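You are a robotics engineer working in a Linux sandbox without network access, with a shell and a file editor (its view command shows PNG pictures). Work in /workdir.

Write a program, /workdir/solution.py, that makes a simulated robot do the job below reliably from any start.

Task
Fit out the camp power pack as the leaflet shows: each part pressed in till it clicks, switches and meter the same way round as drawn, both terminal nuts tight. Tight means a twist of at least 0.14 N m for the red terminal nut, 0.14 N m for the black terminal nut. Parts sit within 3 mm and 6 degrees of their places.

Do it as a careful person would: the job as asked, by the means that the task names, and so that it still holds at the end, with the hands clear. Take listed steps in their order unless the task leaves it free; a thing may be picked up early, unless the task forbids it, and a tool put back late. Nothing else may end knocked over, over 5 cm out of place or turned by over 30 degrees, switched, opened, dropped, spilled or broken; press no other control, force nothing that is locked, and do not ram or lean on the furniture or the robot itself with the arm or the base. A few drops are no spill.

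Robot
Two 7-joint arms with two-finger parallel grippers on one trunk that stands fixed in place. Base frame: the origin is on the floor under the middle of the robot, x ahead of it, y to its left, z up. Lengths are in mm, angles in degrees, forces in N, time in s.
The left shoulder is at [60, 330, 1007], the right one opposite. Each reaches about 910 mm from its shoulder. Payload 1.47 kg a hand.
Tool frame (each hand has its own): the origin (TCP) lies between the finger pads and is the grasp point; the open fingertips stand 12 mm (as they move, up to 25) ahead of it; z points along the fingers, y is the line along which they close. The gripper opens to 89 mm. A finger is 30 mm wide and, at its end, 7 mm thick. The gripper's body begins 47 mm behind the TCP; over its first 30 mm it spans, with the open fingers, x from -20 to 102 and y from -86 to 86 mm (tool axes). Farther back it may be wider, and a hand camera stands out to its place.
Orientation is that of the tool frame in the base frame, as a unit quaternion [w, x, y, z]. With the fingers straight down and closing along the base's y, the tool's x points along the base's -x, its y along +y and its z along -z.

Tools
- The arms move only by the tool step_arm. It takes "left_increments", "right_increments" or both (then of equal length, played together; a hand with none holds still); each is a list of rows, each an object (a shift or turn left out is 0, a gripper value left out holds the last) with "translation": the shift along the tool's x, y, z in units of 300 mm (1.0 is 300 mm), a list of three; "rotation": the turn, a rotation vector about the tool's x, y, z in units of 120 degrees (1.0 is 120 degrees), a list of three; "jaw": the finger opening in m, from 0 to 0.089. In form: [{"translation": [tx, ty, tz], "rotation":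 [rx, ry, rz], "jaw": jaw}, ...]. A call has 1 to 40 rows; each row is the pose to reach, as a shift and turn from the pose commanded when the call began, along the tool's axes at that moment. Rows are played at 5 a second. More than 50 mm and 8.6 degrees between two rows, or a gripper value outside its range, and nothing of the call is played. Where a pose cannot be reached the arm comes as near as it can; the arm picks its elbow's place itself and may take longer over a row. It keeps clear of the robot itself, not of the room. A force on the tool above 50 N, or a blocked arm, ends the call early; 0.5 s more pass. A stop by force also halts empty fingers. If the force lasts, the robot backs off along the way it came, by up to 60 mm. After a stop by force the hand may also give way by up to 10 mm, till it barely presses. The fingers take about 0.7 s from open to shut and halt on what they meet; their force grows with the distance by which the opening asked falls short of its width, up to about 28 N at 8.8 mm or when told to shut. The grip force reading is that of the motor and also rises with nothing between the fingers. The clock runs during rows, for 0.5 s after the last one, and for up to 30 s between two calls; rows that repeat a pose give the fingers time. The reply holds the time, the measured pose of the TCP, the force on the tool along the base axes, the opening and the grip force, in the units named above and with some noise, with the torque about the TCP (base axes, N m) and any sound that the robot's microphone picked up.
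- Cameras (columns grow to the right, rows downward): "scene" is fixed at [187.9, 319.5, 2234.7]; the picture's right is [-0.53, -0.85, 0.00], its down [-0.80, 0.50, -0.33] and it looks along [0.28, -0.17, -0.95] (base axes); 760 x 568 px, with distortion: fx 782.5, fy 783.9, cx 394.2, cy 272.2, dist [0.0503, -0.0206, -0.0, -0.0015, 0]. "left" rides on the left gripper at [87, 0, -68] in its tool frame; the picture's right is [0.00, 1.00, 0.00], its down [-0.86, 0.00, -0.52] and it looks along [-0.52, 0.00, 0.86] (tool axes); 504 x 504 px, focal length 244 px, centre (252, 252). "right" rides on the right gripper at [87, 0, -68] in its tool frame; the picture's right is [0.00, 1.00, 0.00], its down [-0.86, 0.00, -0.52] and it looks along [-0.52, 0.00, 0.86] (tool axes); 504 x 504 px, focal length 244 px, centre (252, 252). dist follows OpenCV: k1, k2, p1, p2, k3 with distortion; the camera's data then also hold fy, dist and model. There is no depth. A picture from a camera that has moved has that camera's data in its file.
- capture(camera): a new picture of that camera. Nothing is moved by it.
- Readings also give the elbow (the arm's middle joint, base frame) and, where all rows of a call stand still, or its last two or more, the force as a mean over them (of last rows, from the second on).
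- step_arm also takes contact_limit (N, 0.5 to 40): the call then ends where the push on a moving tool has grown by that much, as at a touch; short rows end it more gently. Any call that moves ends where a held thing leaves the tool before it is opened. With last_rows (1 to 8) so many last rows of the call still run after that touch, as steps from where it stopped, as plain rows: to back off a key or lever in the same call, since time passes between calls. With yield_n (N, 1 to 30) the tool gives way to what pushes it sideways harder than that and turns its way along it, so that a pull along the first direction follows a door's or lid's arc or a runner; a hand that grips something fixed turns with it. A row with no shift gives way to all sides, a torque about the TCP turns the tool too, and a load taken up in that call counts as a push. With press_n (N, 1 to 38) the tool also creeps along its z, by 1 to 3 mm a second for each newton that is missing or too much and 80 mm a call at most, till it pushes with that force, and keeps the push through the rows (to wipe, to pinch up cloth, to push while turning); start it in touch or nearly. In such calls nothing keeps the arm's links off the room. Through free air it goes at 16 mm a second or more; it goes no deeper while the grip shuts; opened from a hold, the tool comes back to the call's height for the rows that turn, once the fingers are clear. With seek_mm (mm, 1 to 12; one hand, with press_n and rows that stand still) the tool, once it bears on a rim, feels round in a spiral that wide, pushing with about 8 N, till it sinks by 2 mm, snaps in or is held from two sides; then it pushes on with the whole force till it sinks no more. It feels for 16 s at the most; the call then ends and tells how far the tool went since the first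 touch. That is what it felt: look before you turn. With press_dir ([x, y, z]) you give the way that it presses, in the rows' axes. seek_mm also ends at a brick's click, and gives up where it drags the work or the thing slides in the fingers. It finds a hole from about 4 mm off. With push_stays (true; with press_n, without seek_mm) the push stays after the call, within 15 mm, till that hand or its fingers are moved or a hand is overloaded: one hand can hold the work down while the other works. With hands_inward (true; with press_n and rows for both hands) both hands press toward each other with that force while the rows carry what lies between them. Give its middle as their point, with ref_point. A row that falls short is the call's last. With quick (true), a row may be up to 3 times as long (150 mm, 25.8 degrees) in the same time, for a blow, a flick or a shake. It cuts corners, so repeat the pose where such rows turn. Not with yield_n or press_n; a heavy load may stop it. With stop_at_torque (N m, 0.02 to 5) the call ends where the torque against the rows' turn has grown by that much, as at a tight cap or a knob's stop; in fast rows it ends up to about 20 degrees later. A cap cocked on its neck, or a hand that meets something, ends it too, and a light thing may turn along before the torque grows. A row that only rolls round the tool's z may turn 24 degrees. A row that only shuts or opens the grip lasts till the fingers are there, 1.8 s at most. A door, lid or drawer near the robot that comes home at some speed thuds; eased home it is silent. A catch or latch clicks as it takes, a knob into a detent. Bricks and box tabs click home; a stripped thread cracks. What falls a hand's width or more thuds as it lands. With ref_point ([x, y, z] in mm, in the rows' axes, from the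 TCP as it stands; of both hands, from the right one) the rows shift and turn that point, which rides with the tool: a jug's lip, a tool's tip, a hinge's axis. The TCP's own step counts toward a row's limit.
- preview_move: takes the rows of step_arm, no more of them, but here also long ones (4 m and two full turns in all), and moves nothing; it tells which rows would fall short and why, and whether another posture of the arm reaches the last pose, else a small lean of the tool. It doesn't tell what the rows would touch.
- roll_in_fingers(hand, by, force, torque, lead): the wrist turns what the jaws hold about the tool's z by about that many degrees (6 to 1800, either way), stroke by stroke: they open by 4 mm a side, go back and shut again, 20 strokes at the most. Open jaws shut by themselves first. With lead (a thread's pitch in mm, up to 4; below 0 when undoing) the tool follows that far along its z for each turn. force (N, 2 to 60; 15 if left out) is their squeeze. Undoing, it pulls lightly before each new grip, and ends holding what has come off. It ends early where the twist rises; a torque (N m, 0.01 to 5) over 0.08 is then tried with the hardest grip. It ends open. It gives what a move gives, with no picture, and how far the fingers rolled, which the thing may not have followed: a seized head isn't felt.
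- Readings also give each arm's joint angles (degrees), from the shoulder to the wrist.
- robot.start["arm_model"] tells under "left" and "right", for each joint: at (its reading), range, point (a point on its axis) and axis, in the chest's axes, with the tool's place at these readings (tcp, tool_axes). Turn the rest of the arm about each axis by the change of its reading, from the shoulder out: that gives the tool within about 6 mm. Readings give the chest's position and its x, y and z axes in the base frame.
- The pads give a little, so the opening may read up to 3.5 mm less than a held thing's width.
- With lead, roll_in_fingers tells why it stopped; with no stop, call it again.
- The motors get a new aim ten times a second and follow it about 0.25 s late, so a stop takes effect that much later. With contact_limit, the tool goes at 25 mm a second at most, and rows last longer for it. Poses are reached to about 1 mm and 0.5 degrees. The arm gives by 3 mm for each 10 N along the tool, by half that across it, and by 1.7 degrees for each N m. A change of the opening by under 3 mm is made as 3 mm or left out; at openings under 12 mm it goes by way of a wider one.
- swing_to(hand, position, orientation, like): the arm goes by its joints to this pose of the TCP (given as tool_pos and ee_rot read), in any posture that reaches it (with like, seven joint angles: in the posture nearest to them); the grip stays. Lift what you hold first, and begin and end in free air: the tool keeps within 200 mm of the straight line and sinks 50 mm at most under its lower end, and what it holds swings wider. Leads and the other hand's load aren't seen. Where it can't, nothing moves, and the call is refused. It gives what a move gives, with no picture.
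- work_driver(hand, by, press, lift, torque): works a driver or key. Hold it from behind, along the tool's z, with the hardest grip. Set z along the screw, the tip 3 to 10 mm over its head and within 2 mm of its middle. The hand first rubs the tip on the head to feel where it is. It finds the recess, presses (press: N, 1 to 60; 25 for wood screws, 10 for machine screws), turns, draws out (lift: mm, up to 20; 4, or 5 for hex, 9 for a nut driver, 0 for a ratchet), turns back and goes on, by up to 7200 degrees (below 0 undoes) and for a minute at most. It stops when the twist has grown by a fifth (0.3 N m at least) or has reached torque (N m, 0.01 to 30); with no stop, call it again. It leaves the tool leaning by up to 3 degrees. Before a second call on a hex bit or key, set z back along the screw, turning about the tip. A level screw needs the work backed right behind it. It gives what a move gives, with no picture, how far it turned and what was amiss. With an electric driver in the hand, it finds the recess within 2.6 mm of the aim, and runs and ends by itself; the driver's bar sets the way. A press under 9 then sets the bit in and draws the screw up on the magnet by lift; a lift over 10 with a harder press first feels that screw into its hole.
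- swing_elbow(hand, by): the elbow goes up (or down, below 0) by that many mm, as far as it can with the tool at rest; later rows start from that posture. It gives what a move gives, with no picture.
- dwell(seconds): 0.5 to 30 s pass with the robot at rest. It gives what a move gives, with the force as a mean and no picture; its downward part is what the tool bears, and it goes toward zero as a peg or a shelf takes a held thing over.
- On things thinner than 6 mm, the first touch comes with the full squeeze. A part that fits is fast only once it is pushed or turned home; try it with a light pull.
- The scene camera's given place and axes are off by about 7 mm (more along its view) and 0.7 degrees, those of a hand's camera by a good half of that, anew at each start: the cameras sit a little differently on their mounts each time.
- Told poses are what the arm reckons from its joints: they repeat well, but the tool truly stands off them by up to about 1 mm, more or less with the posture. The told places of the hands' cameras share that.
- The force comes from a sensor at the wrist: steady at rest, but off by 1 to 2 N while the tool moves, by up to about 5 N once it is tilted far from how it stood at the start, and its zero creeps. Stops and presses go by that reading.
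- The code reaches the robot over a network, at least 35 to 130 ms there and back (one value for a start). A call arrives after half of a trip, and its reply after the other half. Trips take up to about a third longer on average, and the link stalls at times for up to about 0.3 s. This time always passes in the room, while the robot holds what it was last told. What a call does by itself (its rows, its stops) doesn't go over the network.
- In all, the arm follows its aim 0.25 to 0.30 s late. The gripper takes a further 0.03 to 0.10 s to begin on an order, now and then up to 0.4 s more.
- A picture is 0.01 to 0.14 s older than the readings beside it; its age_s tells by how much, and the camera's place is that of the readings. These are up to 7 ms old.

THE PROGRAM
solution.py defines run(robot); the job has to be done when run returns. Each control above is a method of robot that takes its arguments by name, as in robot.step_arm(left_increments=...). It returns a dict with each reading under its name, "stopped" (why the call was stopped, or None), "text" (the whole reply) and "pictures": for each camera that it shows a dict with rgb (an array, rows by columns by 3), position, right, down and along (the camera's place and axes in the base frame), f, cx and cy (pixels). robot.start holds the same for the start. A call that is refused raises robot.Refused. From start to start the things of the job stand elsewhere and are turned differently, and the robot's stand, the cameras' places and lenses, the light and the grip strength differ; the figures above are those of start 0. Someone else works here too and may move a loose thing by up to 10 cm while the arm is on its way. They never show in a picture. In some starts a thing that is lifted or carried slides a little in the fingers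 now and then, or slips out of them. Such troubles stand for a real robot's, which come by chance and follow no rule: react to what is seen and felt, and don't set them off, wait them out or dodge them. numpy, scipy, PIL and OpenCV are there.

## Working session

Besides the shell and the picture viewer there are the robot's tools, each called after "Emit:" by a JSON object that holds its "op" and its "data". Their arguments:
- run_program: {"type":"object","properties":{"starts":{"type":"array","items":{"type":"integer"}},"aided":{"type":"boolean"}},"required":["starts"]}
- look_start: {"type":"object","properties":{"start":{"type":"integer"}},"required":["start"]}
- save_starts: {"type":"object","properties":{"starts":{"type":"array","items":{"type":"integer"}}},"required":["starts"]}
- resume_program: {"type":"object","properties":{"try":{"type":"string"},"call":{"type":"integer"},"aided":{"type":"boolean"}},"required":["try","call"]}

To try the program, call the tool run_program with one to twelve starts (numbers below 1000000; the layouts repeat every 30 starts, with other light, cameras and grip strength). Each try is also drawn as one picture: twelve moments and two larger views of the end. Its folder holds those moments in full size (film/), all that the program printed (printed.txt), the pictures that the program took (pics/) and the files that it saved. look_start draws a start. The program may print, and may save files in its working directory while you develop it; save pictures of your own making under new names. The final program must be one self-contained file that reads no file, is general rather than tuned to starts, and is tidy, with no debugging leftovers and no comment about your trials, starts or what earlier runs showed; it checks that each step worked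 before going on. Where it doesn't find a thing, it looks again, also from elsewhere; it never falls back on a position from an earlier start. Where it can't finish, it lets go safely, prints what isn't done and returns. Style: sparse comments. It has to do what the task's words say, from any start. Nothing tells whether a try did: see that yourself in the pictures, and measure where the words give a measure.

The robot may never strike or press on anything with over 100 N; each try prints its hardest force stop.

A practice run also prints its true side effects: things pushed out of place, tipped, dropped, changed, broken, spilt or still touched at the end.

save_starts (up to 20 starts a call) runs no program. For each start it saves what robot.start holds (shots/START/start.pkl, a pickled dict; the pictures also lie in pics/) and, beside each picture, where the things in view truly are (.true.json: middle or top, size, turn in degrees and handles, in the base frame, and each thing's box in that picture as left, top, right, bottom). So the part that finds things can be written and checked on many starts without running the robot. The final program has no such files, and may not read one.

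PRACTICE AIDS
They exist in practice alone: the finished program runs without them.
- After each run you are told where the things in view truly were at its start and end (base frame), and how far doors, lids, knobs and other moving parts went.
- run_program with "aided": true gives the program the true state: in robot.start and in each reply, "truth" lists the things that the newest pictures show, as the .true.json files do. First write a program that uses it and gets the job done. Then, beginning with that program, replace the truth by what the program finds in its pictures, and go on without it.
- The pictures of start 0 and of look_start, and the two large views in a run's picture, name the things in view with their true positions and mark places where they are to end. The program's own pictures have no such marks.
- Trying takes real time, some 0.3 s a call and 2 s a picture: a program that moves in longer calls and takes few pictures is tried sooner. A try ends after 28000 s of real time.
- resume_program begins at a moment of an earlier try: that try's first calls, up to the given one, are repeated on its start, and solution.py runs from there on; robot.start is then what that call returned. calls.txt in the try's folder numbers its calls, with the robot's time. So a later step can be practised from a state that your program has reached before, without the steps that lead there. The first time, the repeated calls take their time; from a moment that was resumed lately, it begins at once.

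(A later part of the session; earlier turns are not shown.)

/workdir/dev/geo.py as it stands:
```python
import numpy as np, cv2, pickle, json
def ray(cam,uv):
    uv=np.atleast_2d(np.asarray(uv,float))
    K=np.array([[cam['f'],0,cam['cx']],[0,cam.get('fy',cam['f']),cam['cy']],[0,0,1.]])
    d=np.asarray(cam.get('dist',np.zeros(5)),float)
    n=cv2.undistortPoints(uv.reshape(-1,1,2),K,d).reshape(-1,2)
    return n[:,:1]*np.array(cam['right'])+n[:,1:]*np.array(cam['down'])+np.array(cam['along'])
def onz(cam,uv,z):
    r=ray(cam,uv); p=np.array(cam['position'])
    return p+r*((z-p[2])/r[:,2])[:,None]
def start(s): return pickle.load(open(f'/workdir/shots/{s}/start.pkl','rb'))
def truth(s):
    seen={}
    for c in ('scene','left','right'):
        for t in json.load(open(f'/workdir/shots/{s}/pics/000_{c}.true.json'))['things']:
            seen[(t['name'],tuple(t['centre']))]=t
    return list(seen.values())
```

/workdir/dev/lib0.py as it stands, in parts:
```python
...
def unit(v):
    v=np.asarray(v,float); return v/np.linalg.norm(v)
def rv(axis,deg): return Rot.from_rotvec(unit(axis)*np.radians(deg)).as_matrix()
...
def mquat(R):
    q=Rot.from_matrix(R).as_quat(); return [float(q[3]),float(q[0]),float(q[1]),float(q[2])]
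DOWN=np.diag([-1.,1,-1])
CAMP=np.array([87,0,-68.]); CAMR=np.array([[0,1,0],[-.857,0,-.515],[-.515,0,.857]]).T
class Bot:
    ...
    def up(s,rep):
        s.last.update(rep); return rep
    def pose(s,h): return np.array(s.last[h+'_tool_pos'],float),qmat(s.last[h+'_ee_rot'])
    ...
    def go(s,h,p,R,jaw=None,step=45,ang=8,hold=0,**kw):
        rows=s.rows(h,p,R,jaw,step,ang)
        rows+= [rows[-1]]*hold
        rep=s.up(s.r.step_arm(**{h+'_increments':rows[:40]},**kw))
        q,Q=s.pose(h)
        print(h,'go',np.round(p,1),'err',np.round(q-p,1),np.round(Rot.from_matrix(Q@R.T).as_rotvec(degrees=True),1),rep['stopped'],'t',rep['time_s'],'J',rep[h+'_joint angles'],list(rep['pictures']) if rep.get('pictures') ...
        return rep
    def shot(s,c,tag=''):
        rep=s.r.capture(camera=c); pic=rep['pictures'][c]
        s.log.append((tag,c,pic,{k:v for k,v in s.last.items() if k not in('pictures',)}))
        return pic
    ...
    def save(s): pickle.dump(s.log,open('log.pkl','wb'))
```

View /tmp/a.png

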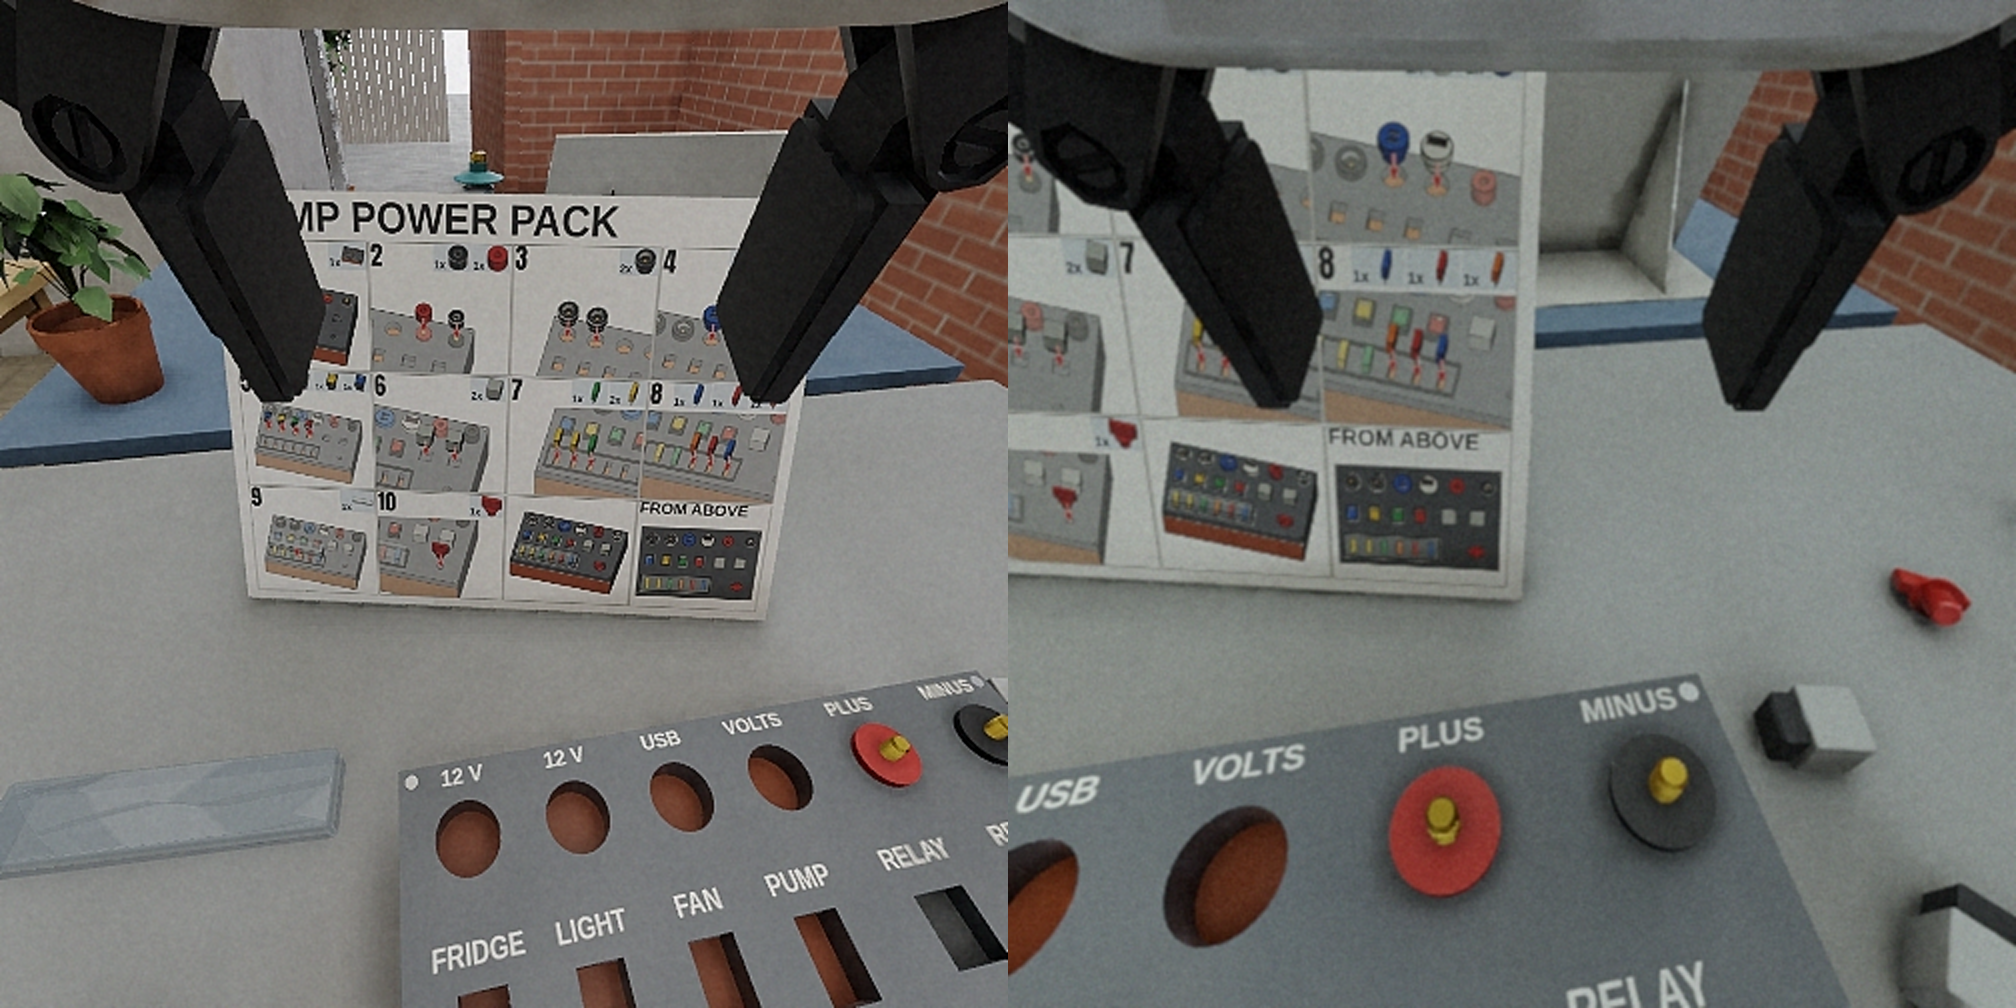

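View /tmp/b.png

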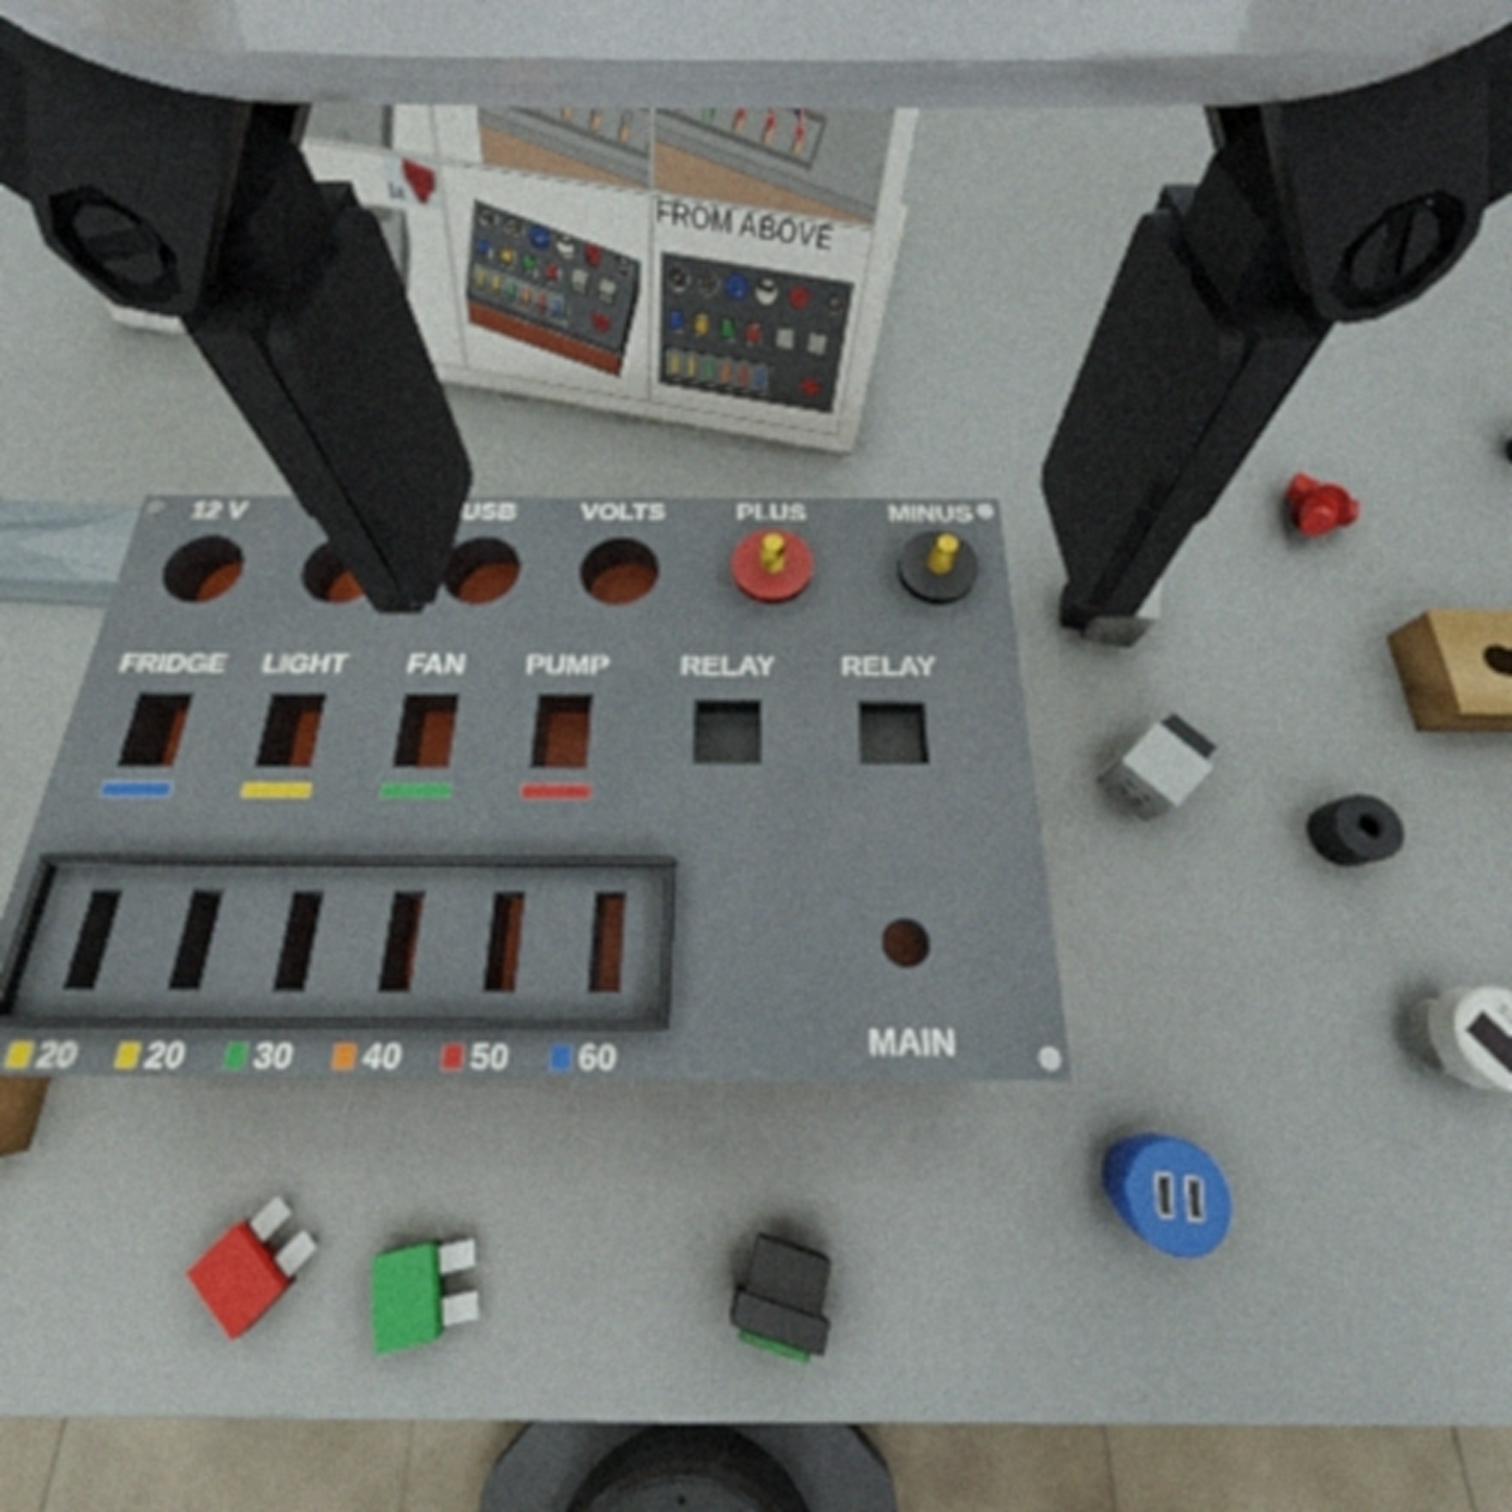

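View /tmp/c.png

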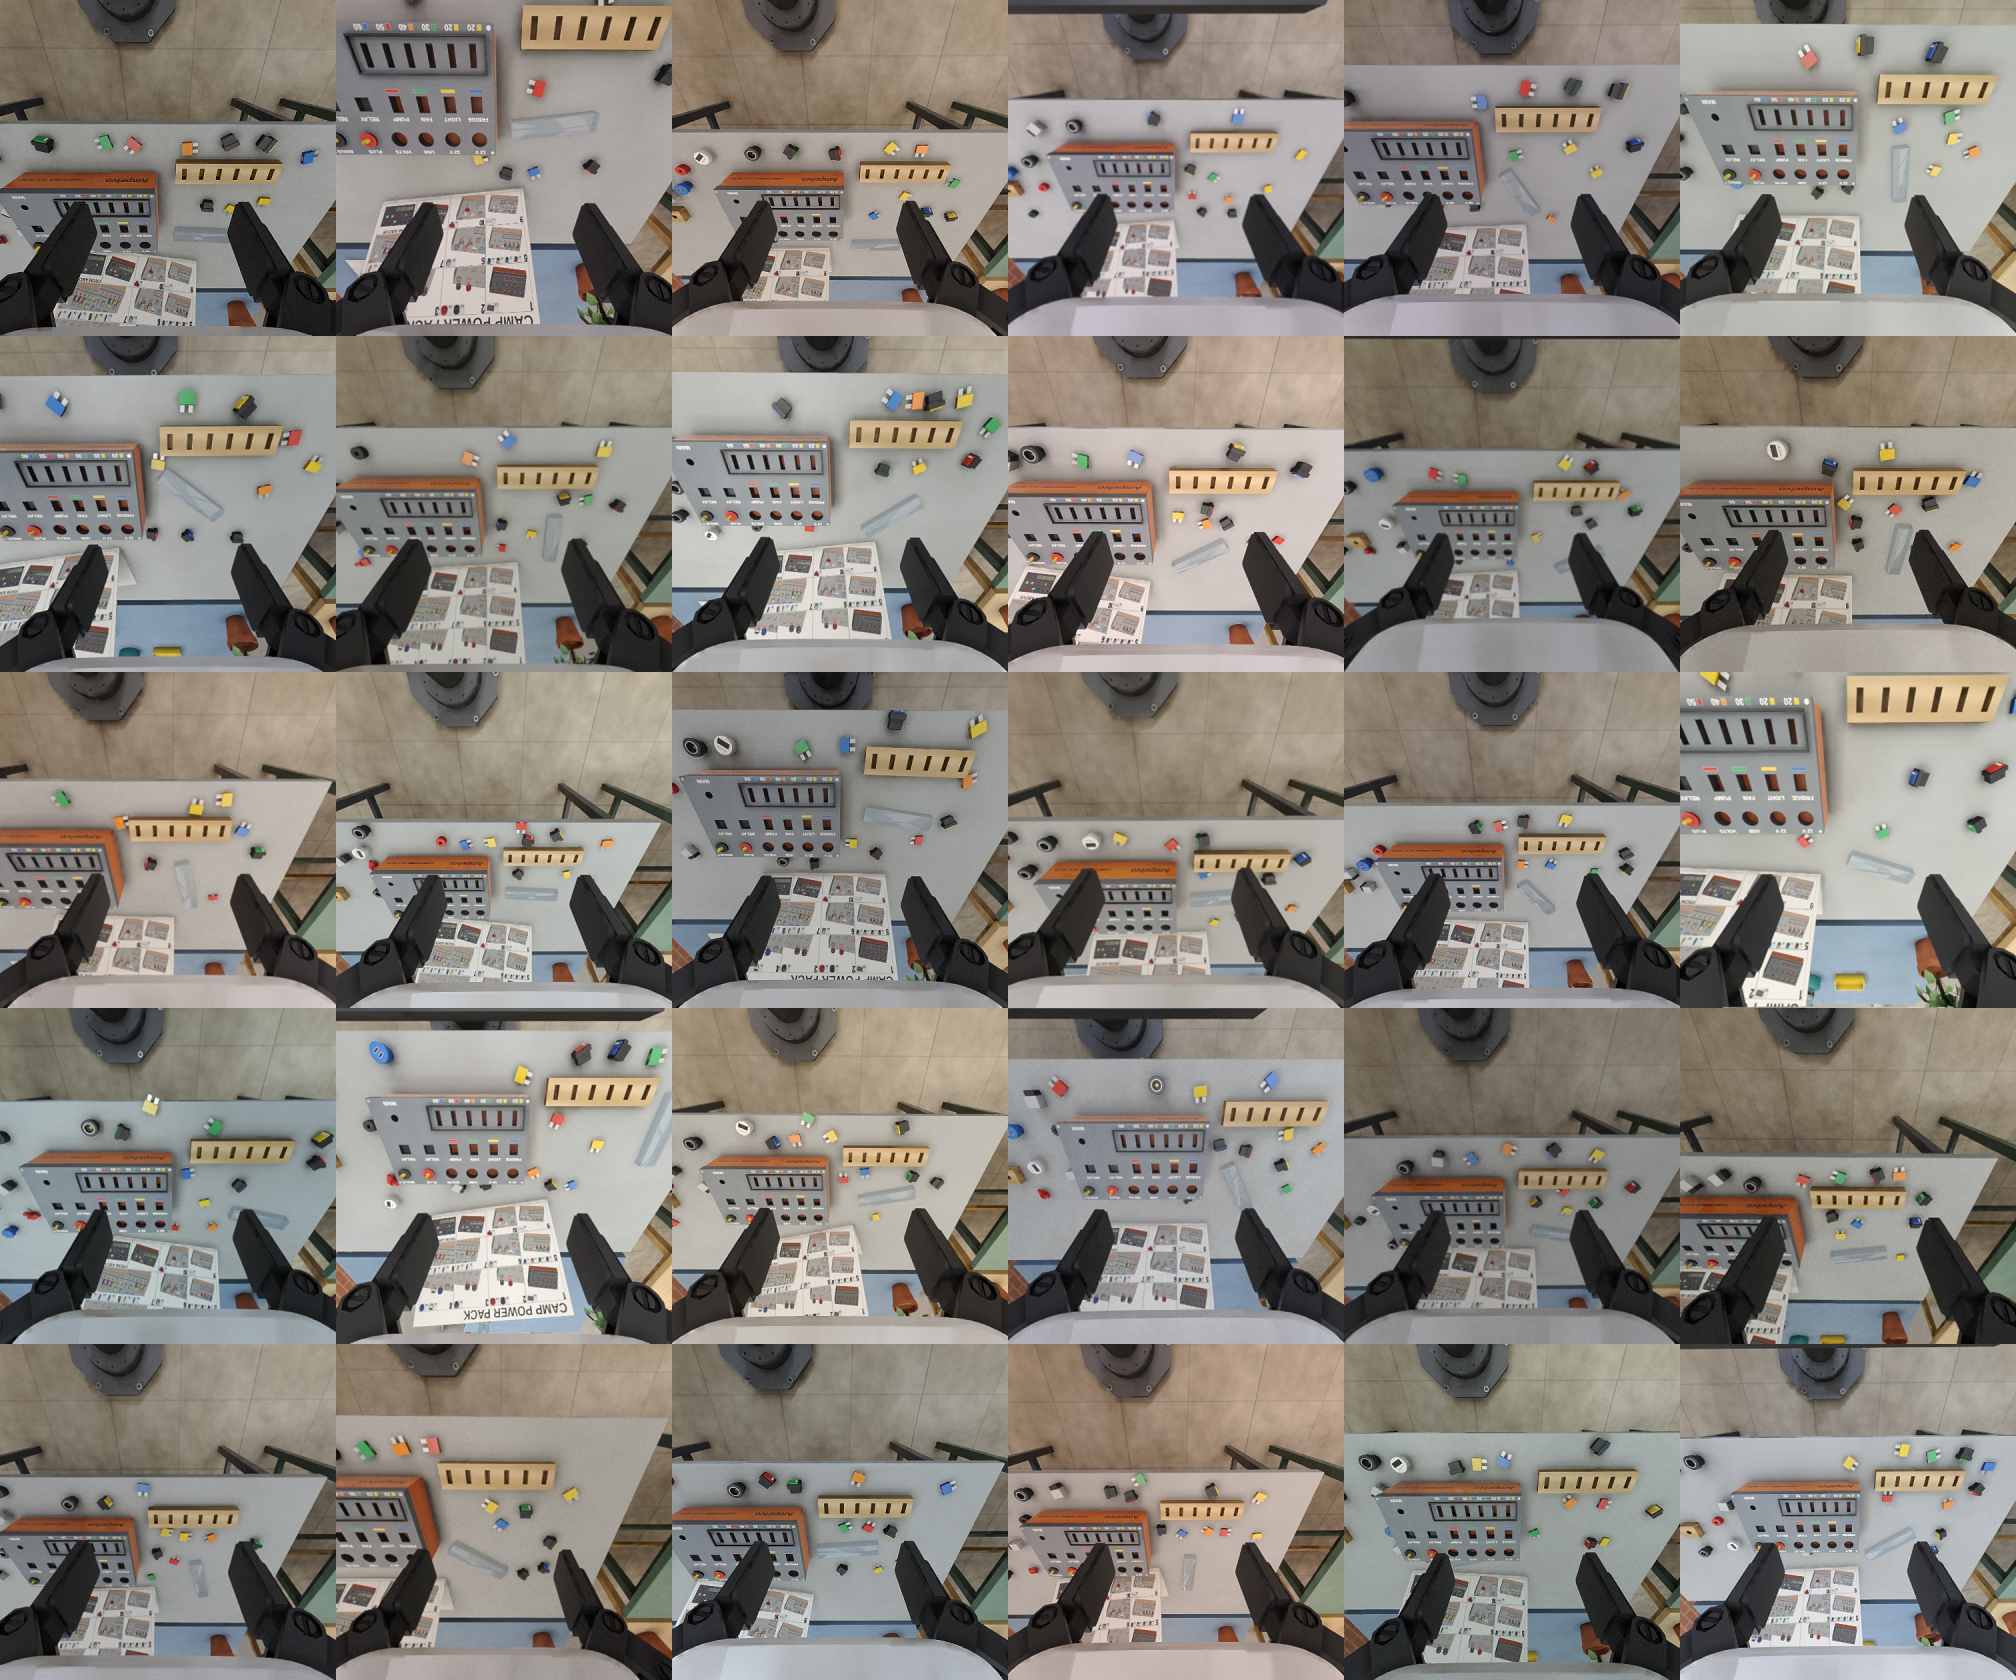

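```bash
cd /workdir/dev; cat > /tmp/k.py <<'E'
import sys; sys.path.insert(0,'/workdir/dev')
from geo import *
from scipy.spatial.transform import Rotation as Rot
np.set_printoptions(precision=3,suppress=True,linewidth=150)
for s in (0,7):
  st=start(s)
  for h in('left','right'):
    m=st['arm_model'][h]
    P=np.array(m['point']);A=np.array(m['axis']);tcp=np.array(m['tcp']);T=np.array(m['tool_axes']).T
    for i in range(7):
        R=Rot.from_rotvec(A[i]/np.linalg.norm(A[i])*np.radians(-m['at'][i])).as_matrix()
        P[i+1:]=(P[i+1:]-P[i])@R.T+P[i];A[i+1:]=A[i+1:]@R.T;tcp=R@(tcp-P[i])+P[i];T=R@T
    print(h);print(np.hstack([P,A]));print(tcp);print(T)
E
python3 /tmp/k.py; cd ..; python3 - <<'E'
import pickle
L=pickle.load(open('runs/004_start0/log.pkl','rb'))
seen={}
for tag,c,pic,last in L:
    for t in last['truth']: seen[(t['name'],tuple(t.get('centre',[])))]=t
for t in seen.values(): print(t)
E
```

```text
left
[[ 60.    330.      0.      0.      0.     -1.   ]
 [ 60.    330.      0.      0.      1.      0.   ]
 [ 59.974 330.022 292.995  -0.     -0.     -1.   ]
 [112.53  330.029 292.972  -0.      1.     -0.   ]
 [ 34.999 330.017 635.45    0.     -0.     -1.   ]
 [ 34.999 330.017 635.45    0.      1.     -0.   ]
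 [-40.93  330.015 732.426  -0.     -0.     -1.   ]]
[-40.833 330.085 882.226]
[[-1. -0.  0.]
 [ 0. -1.  0.]
 [ 0.  0.  1.]]
right
[[  60.    -330.       0.       0.       0.       1.   ]
 [  60.    -330.       0.      -0.       1.       0.   ]
 [  60.063 -330.009  292.991    0.       0.       1.   ]
 [ 112.557 -330.002  293.002   -0.       1.      -0.   ]
 [  35.093 -330.023  635.463    0.       0.       1.   ]
 [  35.093 -330.023  635.463    0.       1.       0.   ]
 [ -40.943 -330.043  732.498   -0.      -0.       1.   ]]
[ -41.021 -330.043  882.298]
[[-1. -0. -0.]
 [ 0. -1. -0.]
 [-0. -0.  1.]]
left
[[ 60.    330.      0.      0.      0.     -1.   ]
 [ 60.    330.      0.      0.      1.      0.   ]
 [ 60.028 329.954 293.002  -0.      0.     -1.   ]
 [112.544 330.042 292.987   0.      1.      0.   ]
 [ 35.077 330.001 635.483  -0.      0.     -1.   ]
 [ 35.077 330.001 635.483   0.      1.     -0.   ]
 [-40.936 329.995 732.488  -0.     -0.     -1.   ]]
[-40.9   329.999 882.288]
[[-1.  0.  0.]
 [-0. -1.  0.]
 [ 0.  0.  1.]]
right
[[  60.    -330.       0.       0.       0.       1.   ]
 [  60.    -330.       0.       0.       1.       0.   ]
 [  60.051 -330.004  293.029    0.       0.       1.   ]
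 [ 112.474 -329.996  292.962   -0.       1.      -0.   ]
 [  34.947 -329.98   635.486    0.       0.       1.   ]
 [  34.947 -329.98   635.486   -0.       1.      -0.   ]
 [ -41.021 -329.969  732.475    0.       0.       1.   ]]
[ -40.956 -329.925  882.275]
[[-1.  0.  0.]
 [-0. -1.  0.]
 [ 0.  0.  1.]]
{'name': 'yellow blade fuse', 'centre': [653.0, 446.0, 744.0], 'size': [9.0, 29.0, 34.0], 'yaw': -6.0, 'tilt': 90, 'foot_top_z': [740.0, 749.0]}
{'name': 'yellow blade fuse', 'centre': [680.0, 362.0, 744.0], 'size': [9.0, 29.0, 34.0], 'yaw': -27.0, 'tilt': 90, 'foot_top_z': [740.0, 749.0]}
{'name': 'green blade fuse', 'centre': [480.0, 46.0, 744.0], 'size': [9.0, 29.0, 34.0], 'yaw': -78.0, 'tilt': 90, 'foot_top_z': [740.0, 749.0]}
{'name': 'orange blade fuse', 'centre': [492.0, 236.0, 744.0], 'size': [9.0, 29.0, 34.0], 'yaw': 95.0, 'tilt': 90, 'foot_top_z': [740.0, 749.0]}
{'name': 'red blade fuse', 'centre': [488.0, 108.0, 744.0], 'size': [9.0, 29.0, 34.0], 'yaw': -43.0, 'tilt': 90, 'foot_top_z': [740.0, 749.0]}
{'name': 'blue blade fuse', 'centre': [513.0, 514.0, 744.0], 'size': [9.0, 29.0, 34.0], 'yaw': 107.0, 'tilt': 90, 'foot_top_z': [740.0, 749.0]}
{'name': 'blue switch module', 'centre': [659.0, 294.0, 751.0], 'size': [24.0, 32.0, 30.0], 'yaw': 173.0, 'tilt': 79, 'foot_top_z': [737.0, 766.0]}
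{'name': 'yellow switch module', 'centre': [477.0, 396.0, 751.0], 'size': [24.0, 32.0, 30.0], 'yaw': -113.0, 'tilt': 79, 'foot_top_z': [737.0, 766.0]}
{'name': 'green switch module', 'centre': [481.0, -80.0, 751.0], 'size': [24.0, 32.0, 30.0], 'yaw': -16.0, 'tilt': 79, 'foot_top_z': [737.0, 766.0]}
{'name': 'red switch module', 'centre': [475.0, 318.0, 751.0], 'size': [24.0, 32.0, 30.0], 'yaw': -152.0, 'tilt': 79, 'foot_top_z': [737.0, 766.0]}
{'name': 'lighter outlet', 'centre': [851.0, -476.0, 754.0], 'size': [36.0, 36.0, 29.0], 'yaw': 3.0, 'tilt': 0, 'foot_top_z': [740.0, 769.0]}
{'name': 'lighter outlet', 'centre': [671.0, -481.0, 754.0], 'size': [36.0, 36.0, 29.0], 'yaw': -68.0, 'tilt': 0, 'foot_top_z': [740.0, 769.0]}
{'name': 'usb outlet', 'centre': [515.0, -213.0, 754.0], 'size': [36.0, 36.0, 29.0], 'yaw': -7.0, 'tilt': 0, 'foot_top_z': [740.0, 769.0]}
{'name': 'volt meter', 'centre': [565.0, -342.0, 754.0], 'size': [36.0, 36.0, 29.0], 'yaw': 39.0, 'tilt': 0, 'foot_top_z': [740.0, 769.0]}
{'name': 'grey relay', 'centre': [674.0, -242.0, 754.0], 'size': [28.0, 28.0, 37.0], 'yaw': -45.0, 'tilt': 90, 'foot_top_z': [740.0, 768.0]}
{'name': 'grey relay', 'centre': [754.0, -232.0, 754.0], 'size': [28.0, 28.0, 37.0], 'yaw': 78.0, 'tilt': 90, 'foot_top_z': [740.0, 768.0]}
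{'name': 'red terminal nut', 'centre': [613.0, -427.0, 749.0], 'size': [28.0, 27.0, 18.0], 'yaw': 97.0, 'tilt': 0, 'foot_top_z': [740.0, 758.0]}
{'name': 'black terminal nut', 'centre': [647.0, -323.0, 749.0], 'size': [28.0, 27.0, 18.0], 'yaw': 5.0, 'tilt': 0, 'foot_top_z': [740.0, 758.0]}
```

```bash
cd /workdir; python3 -c "
import cv2,numpy as np
ims=[cv2.imread(f'shots/{i}/pics/000_scene.png') for i in (17,21,7,28)]
cv2.imwrite('/tmp/c.png',np.vstack([np.hstack(ims[0:2]),np.hstack(ims[2:4])]))
import sys; sys.path.insert(0,'dev')
from geo import *
for s in (1,17):
  for t in truth(s): print(s,t['name'],t['centre'],t['yaw'])
c=start(1)['pictures']['scene']
print(onz(c,[(288,192),(503,176)],740))
print(onz(c,[(266,39),(514,20)],965))
print(onz(c,[(319,244),(500,248),(507,362),(313,356)],800))
print(onz(c,[(256,280),(682,265),(624,284),(222,365),(637,406)],750))
"
```

```text
1 yellow blade fuse [552.0, 67.0, 744.0] 102.0
1 yellow blade fuse [250.0, 288.0, 744.0] 18.0
1 green blade fuse [212.0, 303.0, 744.0] 151.0
1 orange blade fuse [224.0, 174.0, 744.0] 174.0
1 red blade fuse [391.0, 191.0, 744.0] -102.0
1 blue blade fuse [599.0, 209.0, 744.0] 25.0
1 blue switch module [595.0, 132.0, 751.0] 161.0
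1 yellow switch module [278.0, 487.0, 751.0] 122.0
1 green switch module [366.0, 443.0, 751.0] -17.0
1 red switch module [573.0, 352.0, 751.0] 146.0
1 lighter outlet [283.0, -355.0, 754.0] 106.0
1 lighter outlet [243.0, -285.0, 754.0] -127.0
1 usb outlet [582.0, -478.0, 754.0] 68.0
1 volt meter [250.0, -26.0, 754.0] -122.0
1 grey relay [401.0, -317.0, 754.0] -4.0
1 grey relay [299.0, -527.0, 754.0] -116.0
17 yellow blade fuse [264.0, -49.0, 744.0] 52.0
17 yellow blade fuse [234.0, 132.0, 744.0] 143.0
17 green blade fuse [542.0, 238.0, 744.0] -159.0
17 orange blade fuse [237.0, 283.0, 744.0] -5.0
17 red blade fuse [569.0, 48.0, 744.0] 125.0
17 blue blade fuse [296.0, 443.0, 744.0] -165.0
17 blue switch module [419.0, 298.0, 751.0] 80.0
17 yellow switch module [241.0, 74.0, 751.0] 116.0
17 green switch module [521.0, 455.0, 751.0] 127.0
17 red switch module [410.0, 444.0, 751.0] 34.0
17 lighter outlet [588.0, -449.0, 754.0] 129.0
17 lighter outlet [463.0, -353.0, 754.0] -163.0
17 usb outlet [282.0, -459.0, 754.0] -103.0
17 volt meter [230.0, 14.0, 754.0] 12.0
17 grey relay [480.0, -259.0, 754.0] 125.0
17 grey relay [390.0, -274.0, 754.0] -167.0
[[ 649.67346526  193.93762886  740.        ]
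 [ 695.00970253 -234.02829034  740.        ]]
[[ 828.62843339  212.05279815  965.        ]
 [ 880.38802606 -225.62176653  965.        ]]
[[ 511.39359446  117.44055241  800.        ]
 [ 510.33509829 -211.97522674  800.        ]
 [ 299.29083141 -215.42986557  800.        ]
 [ 302.82239659  114.24629482  800.        ]]
[[ 458.08702666  236.42824866  750.        ]
 [ 504.77359104 -558.00060858  750.        ]
 [ 464.46286822 -446.53285857  750.        ]
 [ 296.5701618   279.88968039  750.        ]
 [ 240.17497236 -443.60376901  750.        ]]
```

View /tmp/c.png

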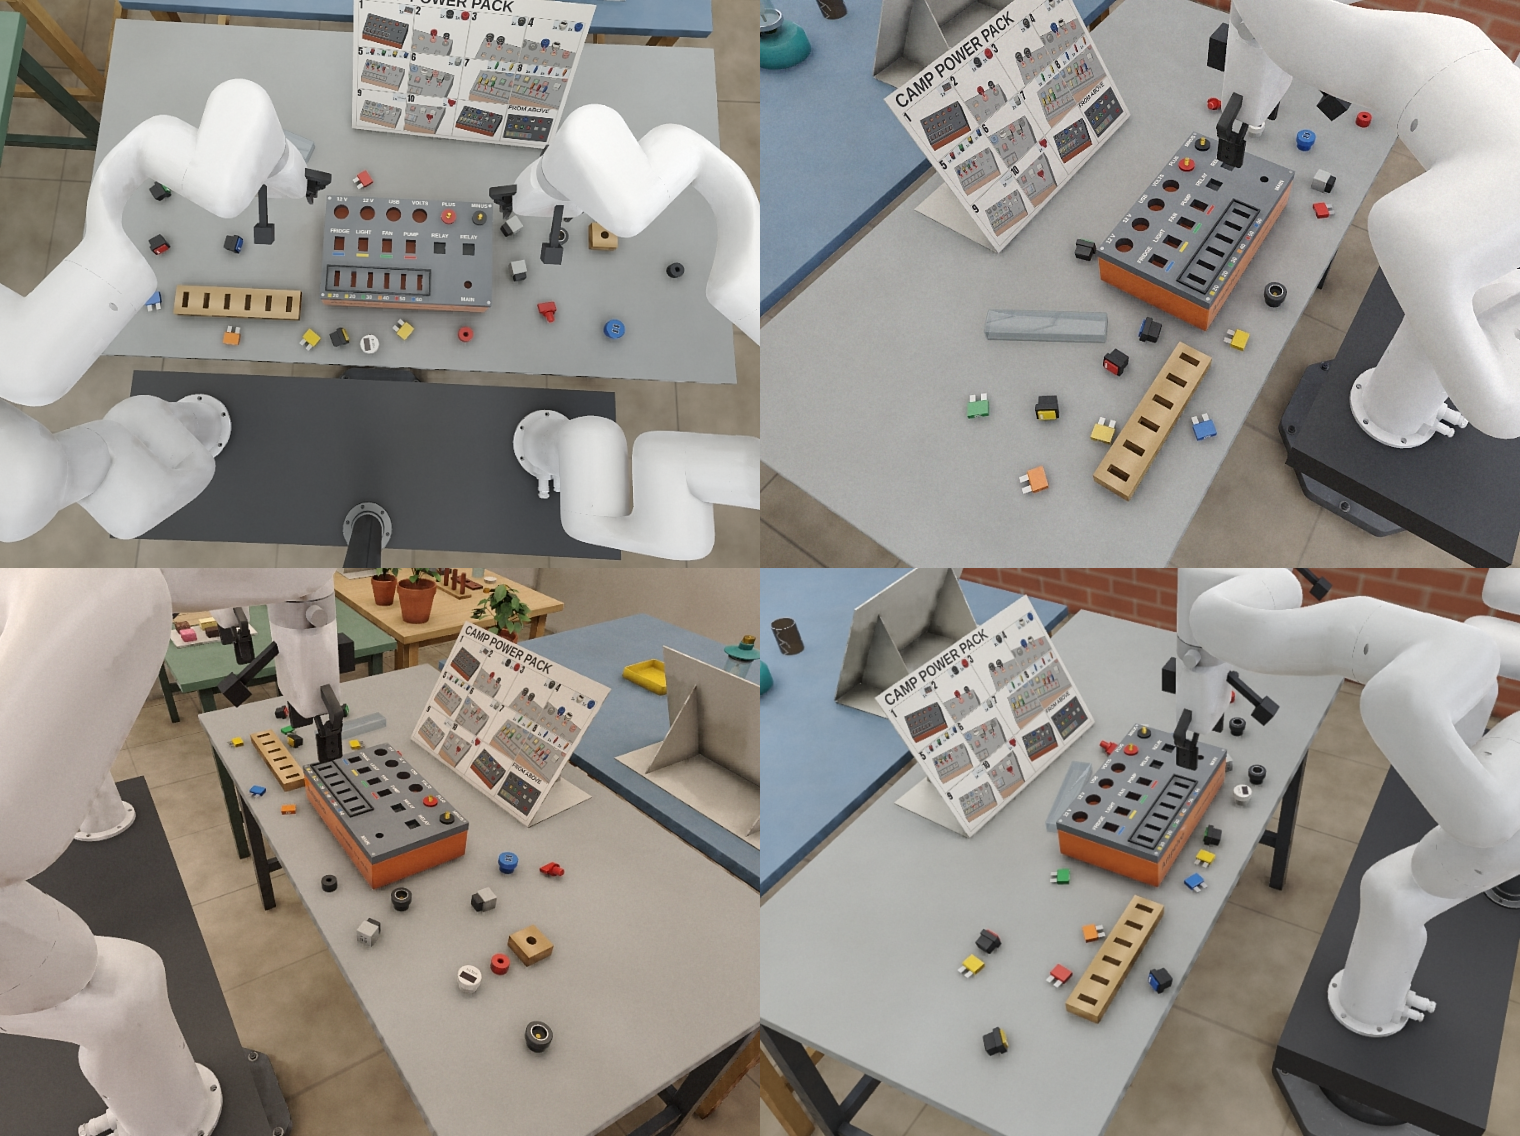

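```bash
cd /workdir; cat >> dev/lib0.py <<'E'

def skewrot(a,t):
    c,s=np.cos(t),np.sin(t); x,y,z=a
    return np.array([[c+x*x*(1-c),x*y*(1-c)-z*s,x*z*(1-c)+y*s],[y*x*(1-c)+z*s,c+y*y*(1-c),y*z*(1-c)-x*s],[z*x*(1-c)-y*s,z*y*(1-c)+x*s,c+z*z*(1-c)]])
class Kin:
    def __init__(s,m,chest):
        s.P=np.array(m['point'])+chest; s.A=np.array(m['axis']); s.A/=np.linalg.norm(s.A,axis=1)[:,None]
        s.tcp=np.array(m['tcp'])+chest; s.T=np.array(m['tool_axes']).T; s.at=np.array(m['at']); s.lim=np.array(m['range'])
    def fk(s,q):
        R=np.eye(3);t=np.zeros(3);P=[];A=[]
        for i in range(7):
            P.append(R@s.P[i]+t);A.append(R@s.A[i])
            Q=skewrot(s.A[i],np.radians(q[i]-s.at[i])); t=t+R@(s.P[i]-Q@s.P[i]); R=R@Q
        return R@s.tcp+t,R@s.T,np.array(P),np.array(A)
    def ik(s,p,R,q,it=60):
        q=np.array(q,float); ref=np.array([0,10,0,90,0,70,0.]); W=np.array([.0,.3,.6,0,1,.2,.1])
        for k in range(it):
            p0,R0,P,A=s.fk(q); e=np.r_[(p-p0)/300,Rot.from_matrix(R@R0.T).as_rotvec()]
            J=np.vstack([np.cross(A,p0-P).T/300,A.T]); Ji=J.T@np.linalg.inv(J@J.T+1e-3*np.eye(6))
            dq=Ji@e
            if k<it-15: dq+=(np.eye(7)-Ji@J)@(np.radians(ref-q)*W)*.3
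            q=np.clip(q+np.degrees(dq)*min(1,.4/(np.abs(dq).max()+1e-9)),s.lim[:,0]+3,s.lim[:,1]-3)
        return q,np.linalg.norm(e)<3e-3
    def solve(s,p,R):
        best=None
        a=np.degrees(np.arctan2(p[1]-s.P[0][1],p[0]-s.P[0][0]))*s.A[0][2]
        for q7 in(0,-120,120):
          for q5 in (0,-70,70):
            q,ok=s.ik(p,R,[a,10,0,90,q5,70,q7])
            c=abs(q[2])+abs(q[4])+abs(q[6])*.2
            if ok and(best is None or c<best[0]): best=(c,q)
          if best is not None and best[0]<60: break
        return None if best is None else best[1]
def campose(target,along,dist,right):
    a=unit(along); r=unit(np.asarray(right,float)-a*np.dot(right,a)); C=np.column_stack([r,np.cross(a,r),a])
    R=C@CAMR.T; u,_,vt=np.linalg.svd(R); R=u@vt
    return np.asarray(target,float)-a*dist-R@CAMP,R
def swing(b,h,p,R):
    q=b.kin[h].solve(np.asarray(p,float),R)
    if q is None: print('no ik',h,p); return False
    try: rep=b.up(b.r.swing_to(hand=h,position=[float(v) for v in p],orientation=mquat(R),like=[float(v) for v in q]))
    except b.r.Refused as e:
        print('refused',e); return False
    a,Q=b.pose(h)
    print(h,'swing',np.round(p,1),'err',np.round(a-p,1),np.round(Rot.from_matrix(Q@R.T).as_rotvec(degrees=True),1),rep['stopped'],'t',rep['time_s'],'J',rep[h+'_joint angles'],'want',np.round(q))
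    return True
def mk(robot):
    b=Bot(robot); b.kin={h:Kin(robot.start['arm_model'][h],np.array(robot.start['chest position'])) for h in('left','right')}
    return b
E
cat > dev/ex2.py <<'E'
def run(robot):
    b=mk(robot)
    BL=np.array([650,194,740.]); BR=np.array([695,-234,740.]); TL=np.array([828,212,965.])
    ex=BR-BL; ey=TL-BL; n=unit(np.cross(ex,ey))
    rep=robot.preview_move(left_increments=[{'translation':[-.5,0,0]},{'translation':[-1.5,0,0]}]); print(rep['text'],rep.keys())
    rep=robot.preview_move(left_increments=[{'translation':[0,0,0.1]},{'rotation':[0,0,.6]}]); print(rep['text'],rep.keys())
    rep=robot.preview_move(left_increments=[{'translation':[0,0,0.1]},{'rotation':[0,0,-.6]}]); print(rep['text'],rep.keys())
    b.go('right',[400,-450,1050],DOWN)
    for h,pts in (('left',[(.14,.73),(.14,.44),(.14,.15),(.38,.15),(.38,.44),(.38,.73)]),('right',[(.62,.73),(.62,.44),(.62,.15),(.86,.15),(.86,.44),(.86,.73)])):
        for u,v in pts:
            al=rv(ex,-12)@-n
            p,R=campose(BL+u*ex+v*ey+unit(ey)*15,al,140,-unit(ex))
            tip=p+R[:,2]*25; print('tip clearance',np.dot(tip-BL,n),tip)
            b.go(h,p,R)
            b.shot(h,'leaf')
        b.go(h,[500,200 if h=='left' else -200,1000],DOWN)
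        b.go(h,[400,450 if h=='left' else -450,1050],DOWN)
    # gripper views
    Z=lambda a: rv((0,0,1),a)
    swing(b,'left',[420,120,1000],Z(180)@DOWN)
    for a,jaw in ((180,89),(90,89),(90,30),(180,30),(0,30),(-90,30),(-90,0)):
        if jaw==89 or a!=90: swing(b,'left',[420,120,1000],Z(a)@DOWN)
        b.go('left',[420,120,1000],Z(a)@DOWN,jaw=jaw,hold=4)
        for z,d in ((1030,190),(1150,330)):
            p,R=campose((420,120,z),(0,1,-.0),d,(-1,0,0))
            if (a,jaw,z)==(180,89,1030): swing(b,'right',p,R)
            else: b.go('right',p,R)
            b.shot('right','grip')
        p,R=campose((420,120,1100),(0,1,-.0),400,(-1,0,0)); b.go('right',p,R)
    b.save()
E
cat dev/lib0.py dev/ex2.py > solution.py
```

```text
(no output)
```

Emit:
{"op": "run_program", "data": {"starts": [1], "aided": true}}

```text
start 1: the program ran to its end; ended at 105 s after 81 calls; force stops 0; side effects: none; picture: runs/005_start1/film.png
truly, at the start (base frame, mm): yellow blade fuse middle [552.0, 67.0, 744.0], turned 102.0 degrees; yellow blade fuse middle [250.0, 288.0, 744.0], turned 18.0 degrees; green blade fuse middle [212.0, 303.0, 744.0], turned 151.0 degrees; orange blade fuse middle [224.0, 174.0, 744.0], turned 174.0 degrees; red blade fuse middle [391.0, 191.0, 744.0], turned -102.0 degrees; blue blade fuse middle [599.0, 209.0, 744.0], turned 25.0 degrees; blue switch module middle [595.0, 132.0, 751.0], turned 161.0 degrees; yellow switch module middle [278.0, 487.0, 751.0], turned 122.0 degrees; green switch module middle [366.0, 443.0, 751.0], turned -17.0 degrees; red switch module middle [573.0, 352.0, 751.0], turned 146.0 degrees; lighter outlet middle [283.0, -355.0, 754.0], turned 106.0 degrees; lighter outlet middle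 [243.0, -285.0, 754.0], turned -127.0 degrees; usb outlet middle [582.0, -478.0, 754.0], turned 68.0 degrees; volt meter middle [250.0, -26.0, 754.0], turned -122.0 degrees; grey relay middle [401.0, -317.0, 754.0], turned -4.0 degrees; grey relay middle [299.0, -527.0, 754.0], turned -116.0 degrees
truly, at the end (base frame, mm): yellow blade fuse middle [552.0, 67.0, 744.0], turned 102.0 degrees; yellow blade fuse middle [250.0, 288.0, 744.0], turned 18.0 degrees; green blade fuse middle [212.0, 303.0, 744.0], turned 151.0 degrees; orange blade fuse middle [224.0, 174.0, 744.0], turned 174.0 degrees; red blade fuse middle [391.0, 191.0, 744.0], turned -102.0 degrees; blue blade fuse middle [599.0, 209.0, 744.0], turned 25.0 degrees; blue switch module middle [595.0, 132.0, 751.0], turned 161.0 degrees; yellow switch module middle [278.0, 487.0, 751.0], turned 122.0 degrees; green switch module middle [366.0, 443.0, 751.0], turned -17.0 degrees; red switch module middle [573.0, 352.0, 751.0], turned 146.0 degrees; lighter outlet middle [283.0, -355.0, 754.0], turned 106.0 degrees; lighter outlet middle [243.0, -285.0, 754.0], turned -127.0 degrees; usb outlet middle [582.0, -478.0, 754.0], turned 68.0 degrees; volt meter middle [250.0, -26.0, 754.0], turned -122.0 degrees; grey relay middle [401.0, -317.0, 754.0], turned -4.0 degrees; grey relay middle [299.0, -527.0, 754.0], turned -116.0 degrees
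None
right go [ 420.    33.1 1069.5] err [-0.6 -1.5  1.4] [ 0.  -0.1  0. ] None t 72.6 J [49.6, -13.4, -18.4, 130.9, 67.6, 48.4, 78.2] None
right go [ 420.  -106.9 1189.5] err [ 0.8  1.6 -1.5] [-0.2  0.1  0.1] None t 75.1 J [40.4, -26.8, -27.4, 122.9, 47.7, 70.8, 91.7] None
right go [ 420.  -176.9 1139.5] err [ 0.1  0.2 -0.1] [ 0.3 -0.  -0.3] None t 76.2 J [37.6, -29.4, -35.9, 128.9, 44.2, 74.6, 82.9] None
left swing [ 420  120 1000] err [ 0.   0.3 -0.2] [-0.2  0.1  0.2] None t 80.5 J [37.1, -11.3, -6.5, 123.5, -1.2, 67.7, -148.6] want [  34.  -11.   -4.  123.   -1.   68. -149.]
left go [ 420  120 1000] err [0.1 0.1 0.8] [ 0.2  0.1 -0.3] None t 82.1 J [37.2, -11.1, -6.3, 123.1, -1.6, 68.2, -148.7] None
right go [ 420.    33.1 1069.5] err [-0.9 -0.6 -0.3] [-0.   0.1  0.2] None t 83.7 J [49.6, -13.2, -18.4, 130.8, 67.6, 48.4, 78.3] None
right go [ 420.  -106.9 1189.5] err [-0.1 -0.2  0.5] [ 0.2  0.1 -0.1] None t 85.5 J [41.0, -27.4, -27.9, 123.0, 47.4, 70.6, 92.1] None
right go [ 420.  -176.9 1139.5] err [-0.2  0.4 -0.6] [-0.  -0.   0.1] None t 86.6 J [38.6, -29.5, -36.6, 128.7, 43.5, 74.6, 83.1] None
left swing [ 420  120 1000] err [-0.2 -0.4  0.5] [ 0.  0. -0.] None t 92.7 J [24.6, -11.3, 5.3, 123.4, 1.2, 67.9, 119.4] want [ 27. -11.   3. 123.   1.  68. 120.]
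left go [ 420  120 1000] err [ 0.7  0.7 -0.5] [ 0.  0. -0.] None t 94.2 J [24.6, -11.2, 5.2, 123.5, 1.1, 67.7, 119.1] None
right go [ 420.    33.1 1069.5] err [ 0.9 -0.7  0.2] [-0.1 -0.   0.2] None t 95.8 J [52.9, -13.1, -21.4, 130.4, 66.6, 48.0, 78.7] None
right go [ 420.  -106.9 1189.5] err [-1.7  0.  -1.1] [ 0.  -0.2 -0.2] None t 97.4 J [42.7, -28.4, -28.9, 123.8, 46.5, 69.4, 92.5] None
right go [ 420.  -176.9 1139.5] err [-0.4  0.7  0.9] [ 0.2 -0.1 -0.1] None t 98.5 J [38.7, -29.8, -36.5, 128.9, 43.7, 74.3, 83.2] None
left swing [ 420  120 1000] err [0.4 0.4 0.4] [ 0.  0. -0.] None t 99.3 J [24.6, -11.3, 5.2, 123.3, 1.1, 67.9, 119.2] want [ 27. -11.   3. 123.   1.  68. 120.]
left go [ 420  120 1000] err [-0.6 -0.7 -0.3] [ 0.  0. -0.] None t 101.2 J [24.6, -11.3, 5.3, 123.5, 1.2, 67.7, 119.3] None
right go [ 420.    33.1 1069.5] err [-0.3 -0.5  0.4] [-0.1  0.1  0.3] None t 102.8 J [53.6, -13.3, -22.0, 130.6, 66.5, 47.9, 78.8] None
right go [ 420.  -106.9 1189.5] err [-0.7 -0.2 -0.8] [ 0.2 -0.1 -0.2] None t 104.4 J [43.6, -28.5, -29.5, 123.6, 46.2, 69.2, 92.8] None
right go [ 420.  -176.9 1139.5] err [-0.8  0.2  0.8] [ 0.3 -0.1 -0.2] None t 105.4 J [40.8, -30.8, -38.0, 129.1, 42.6, 73.4, 84.0] None
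```

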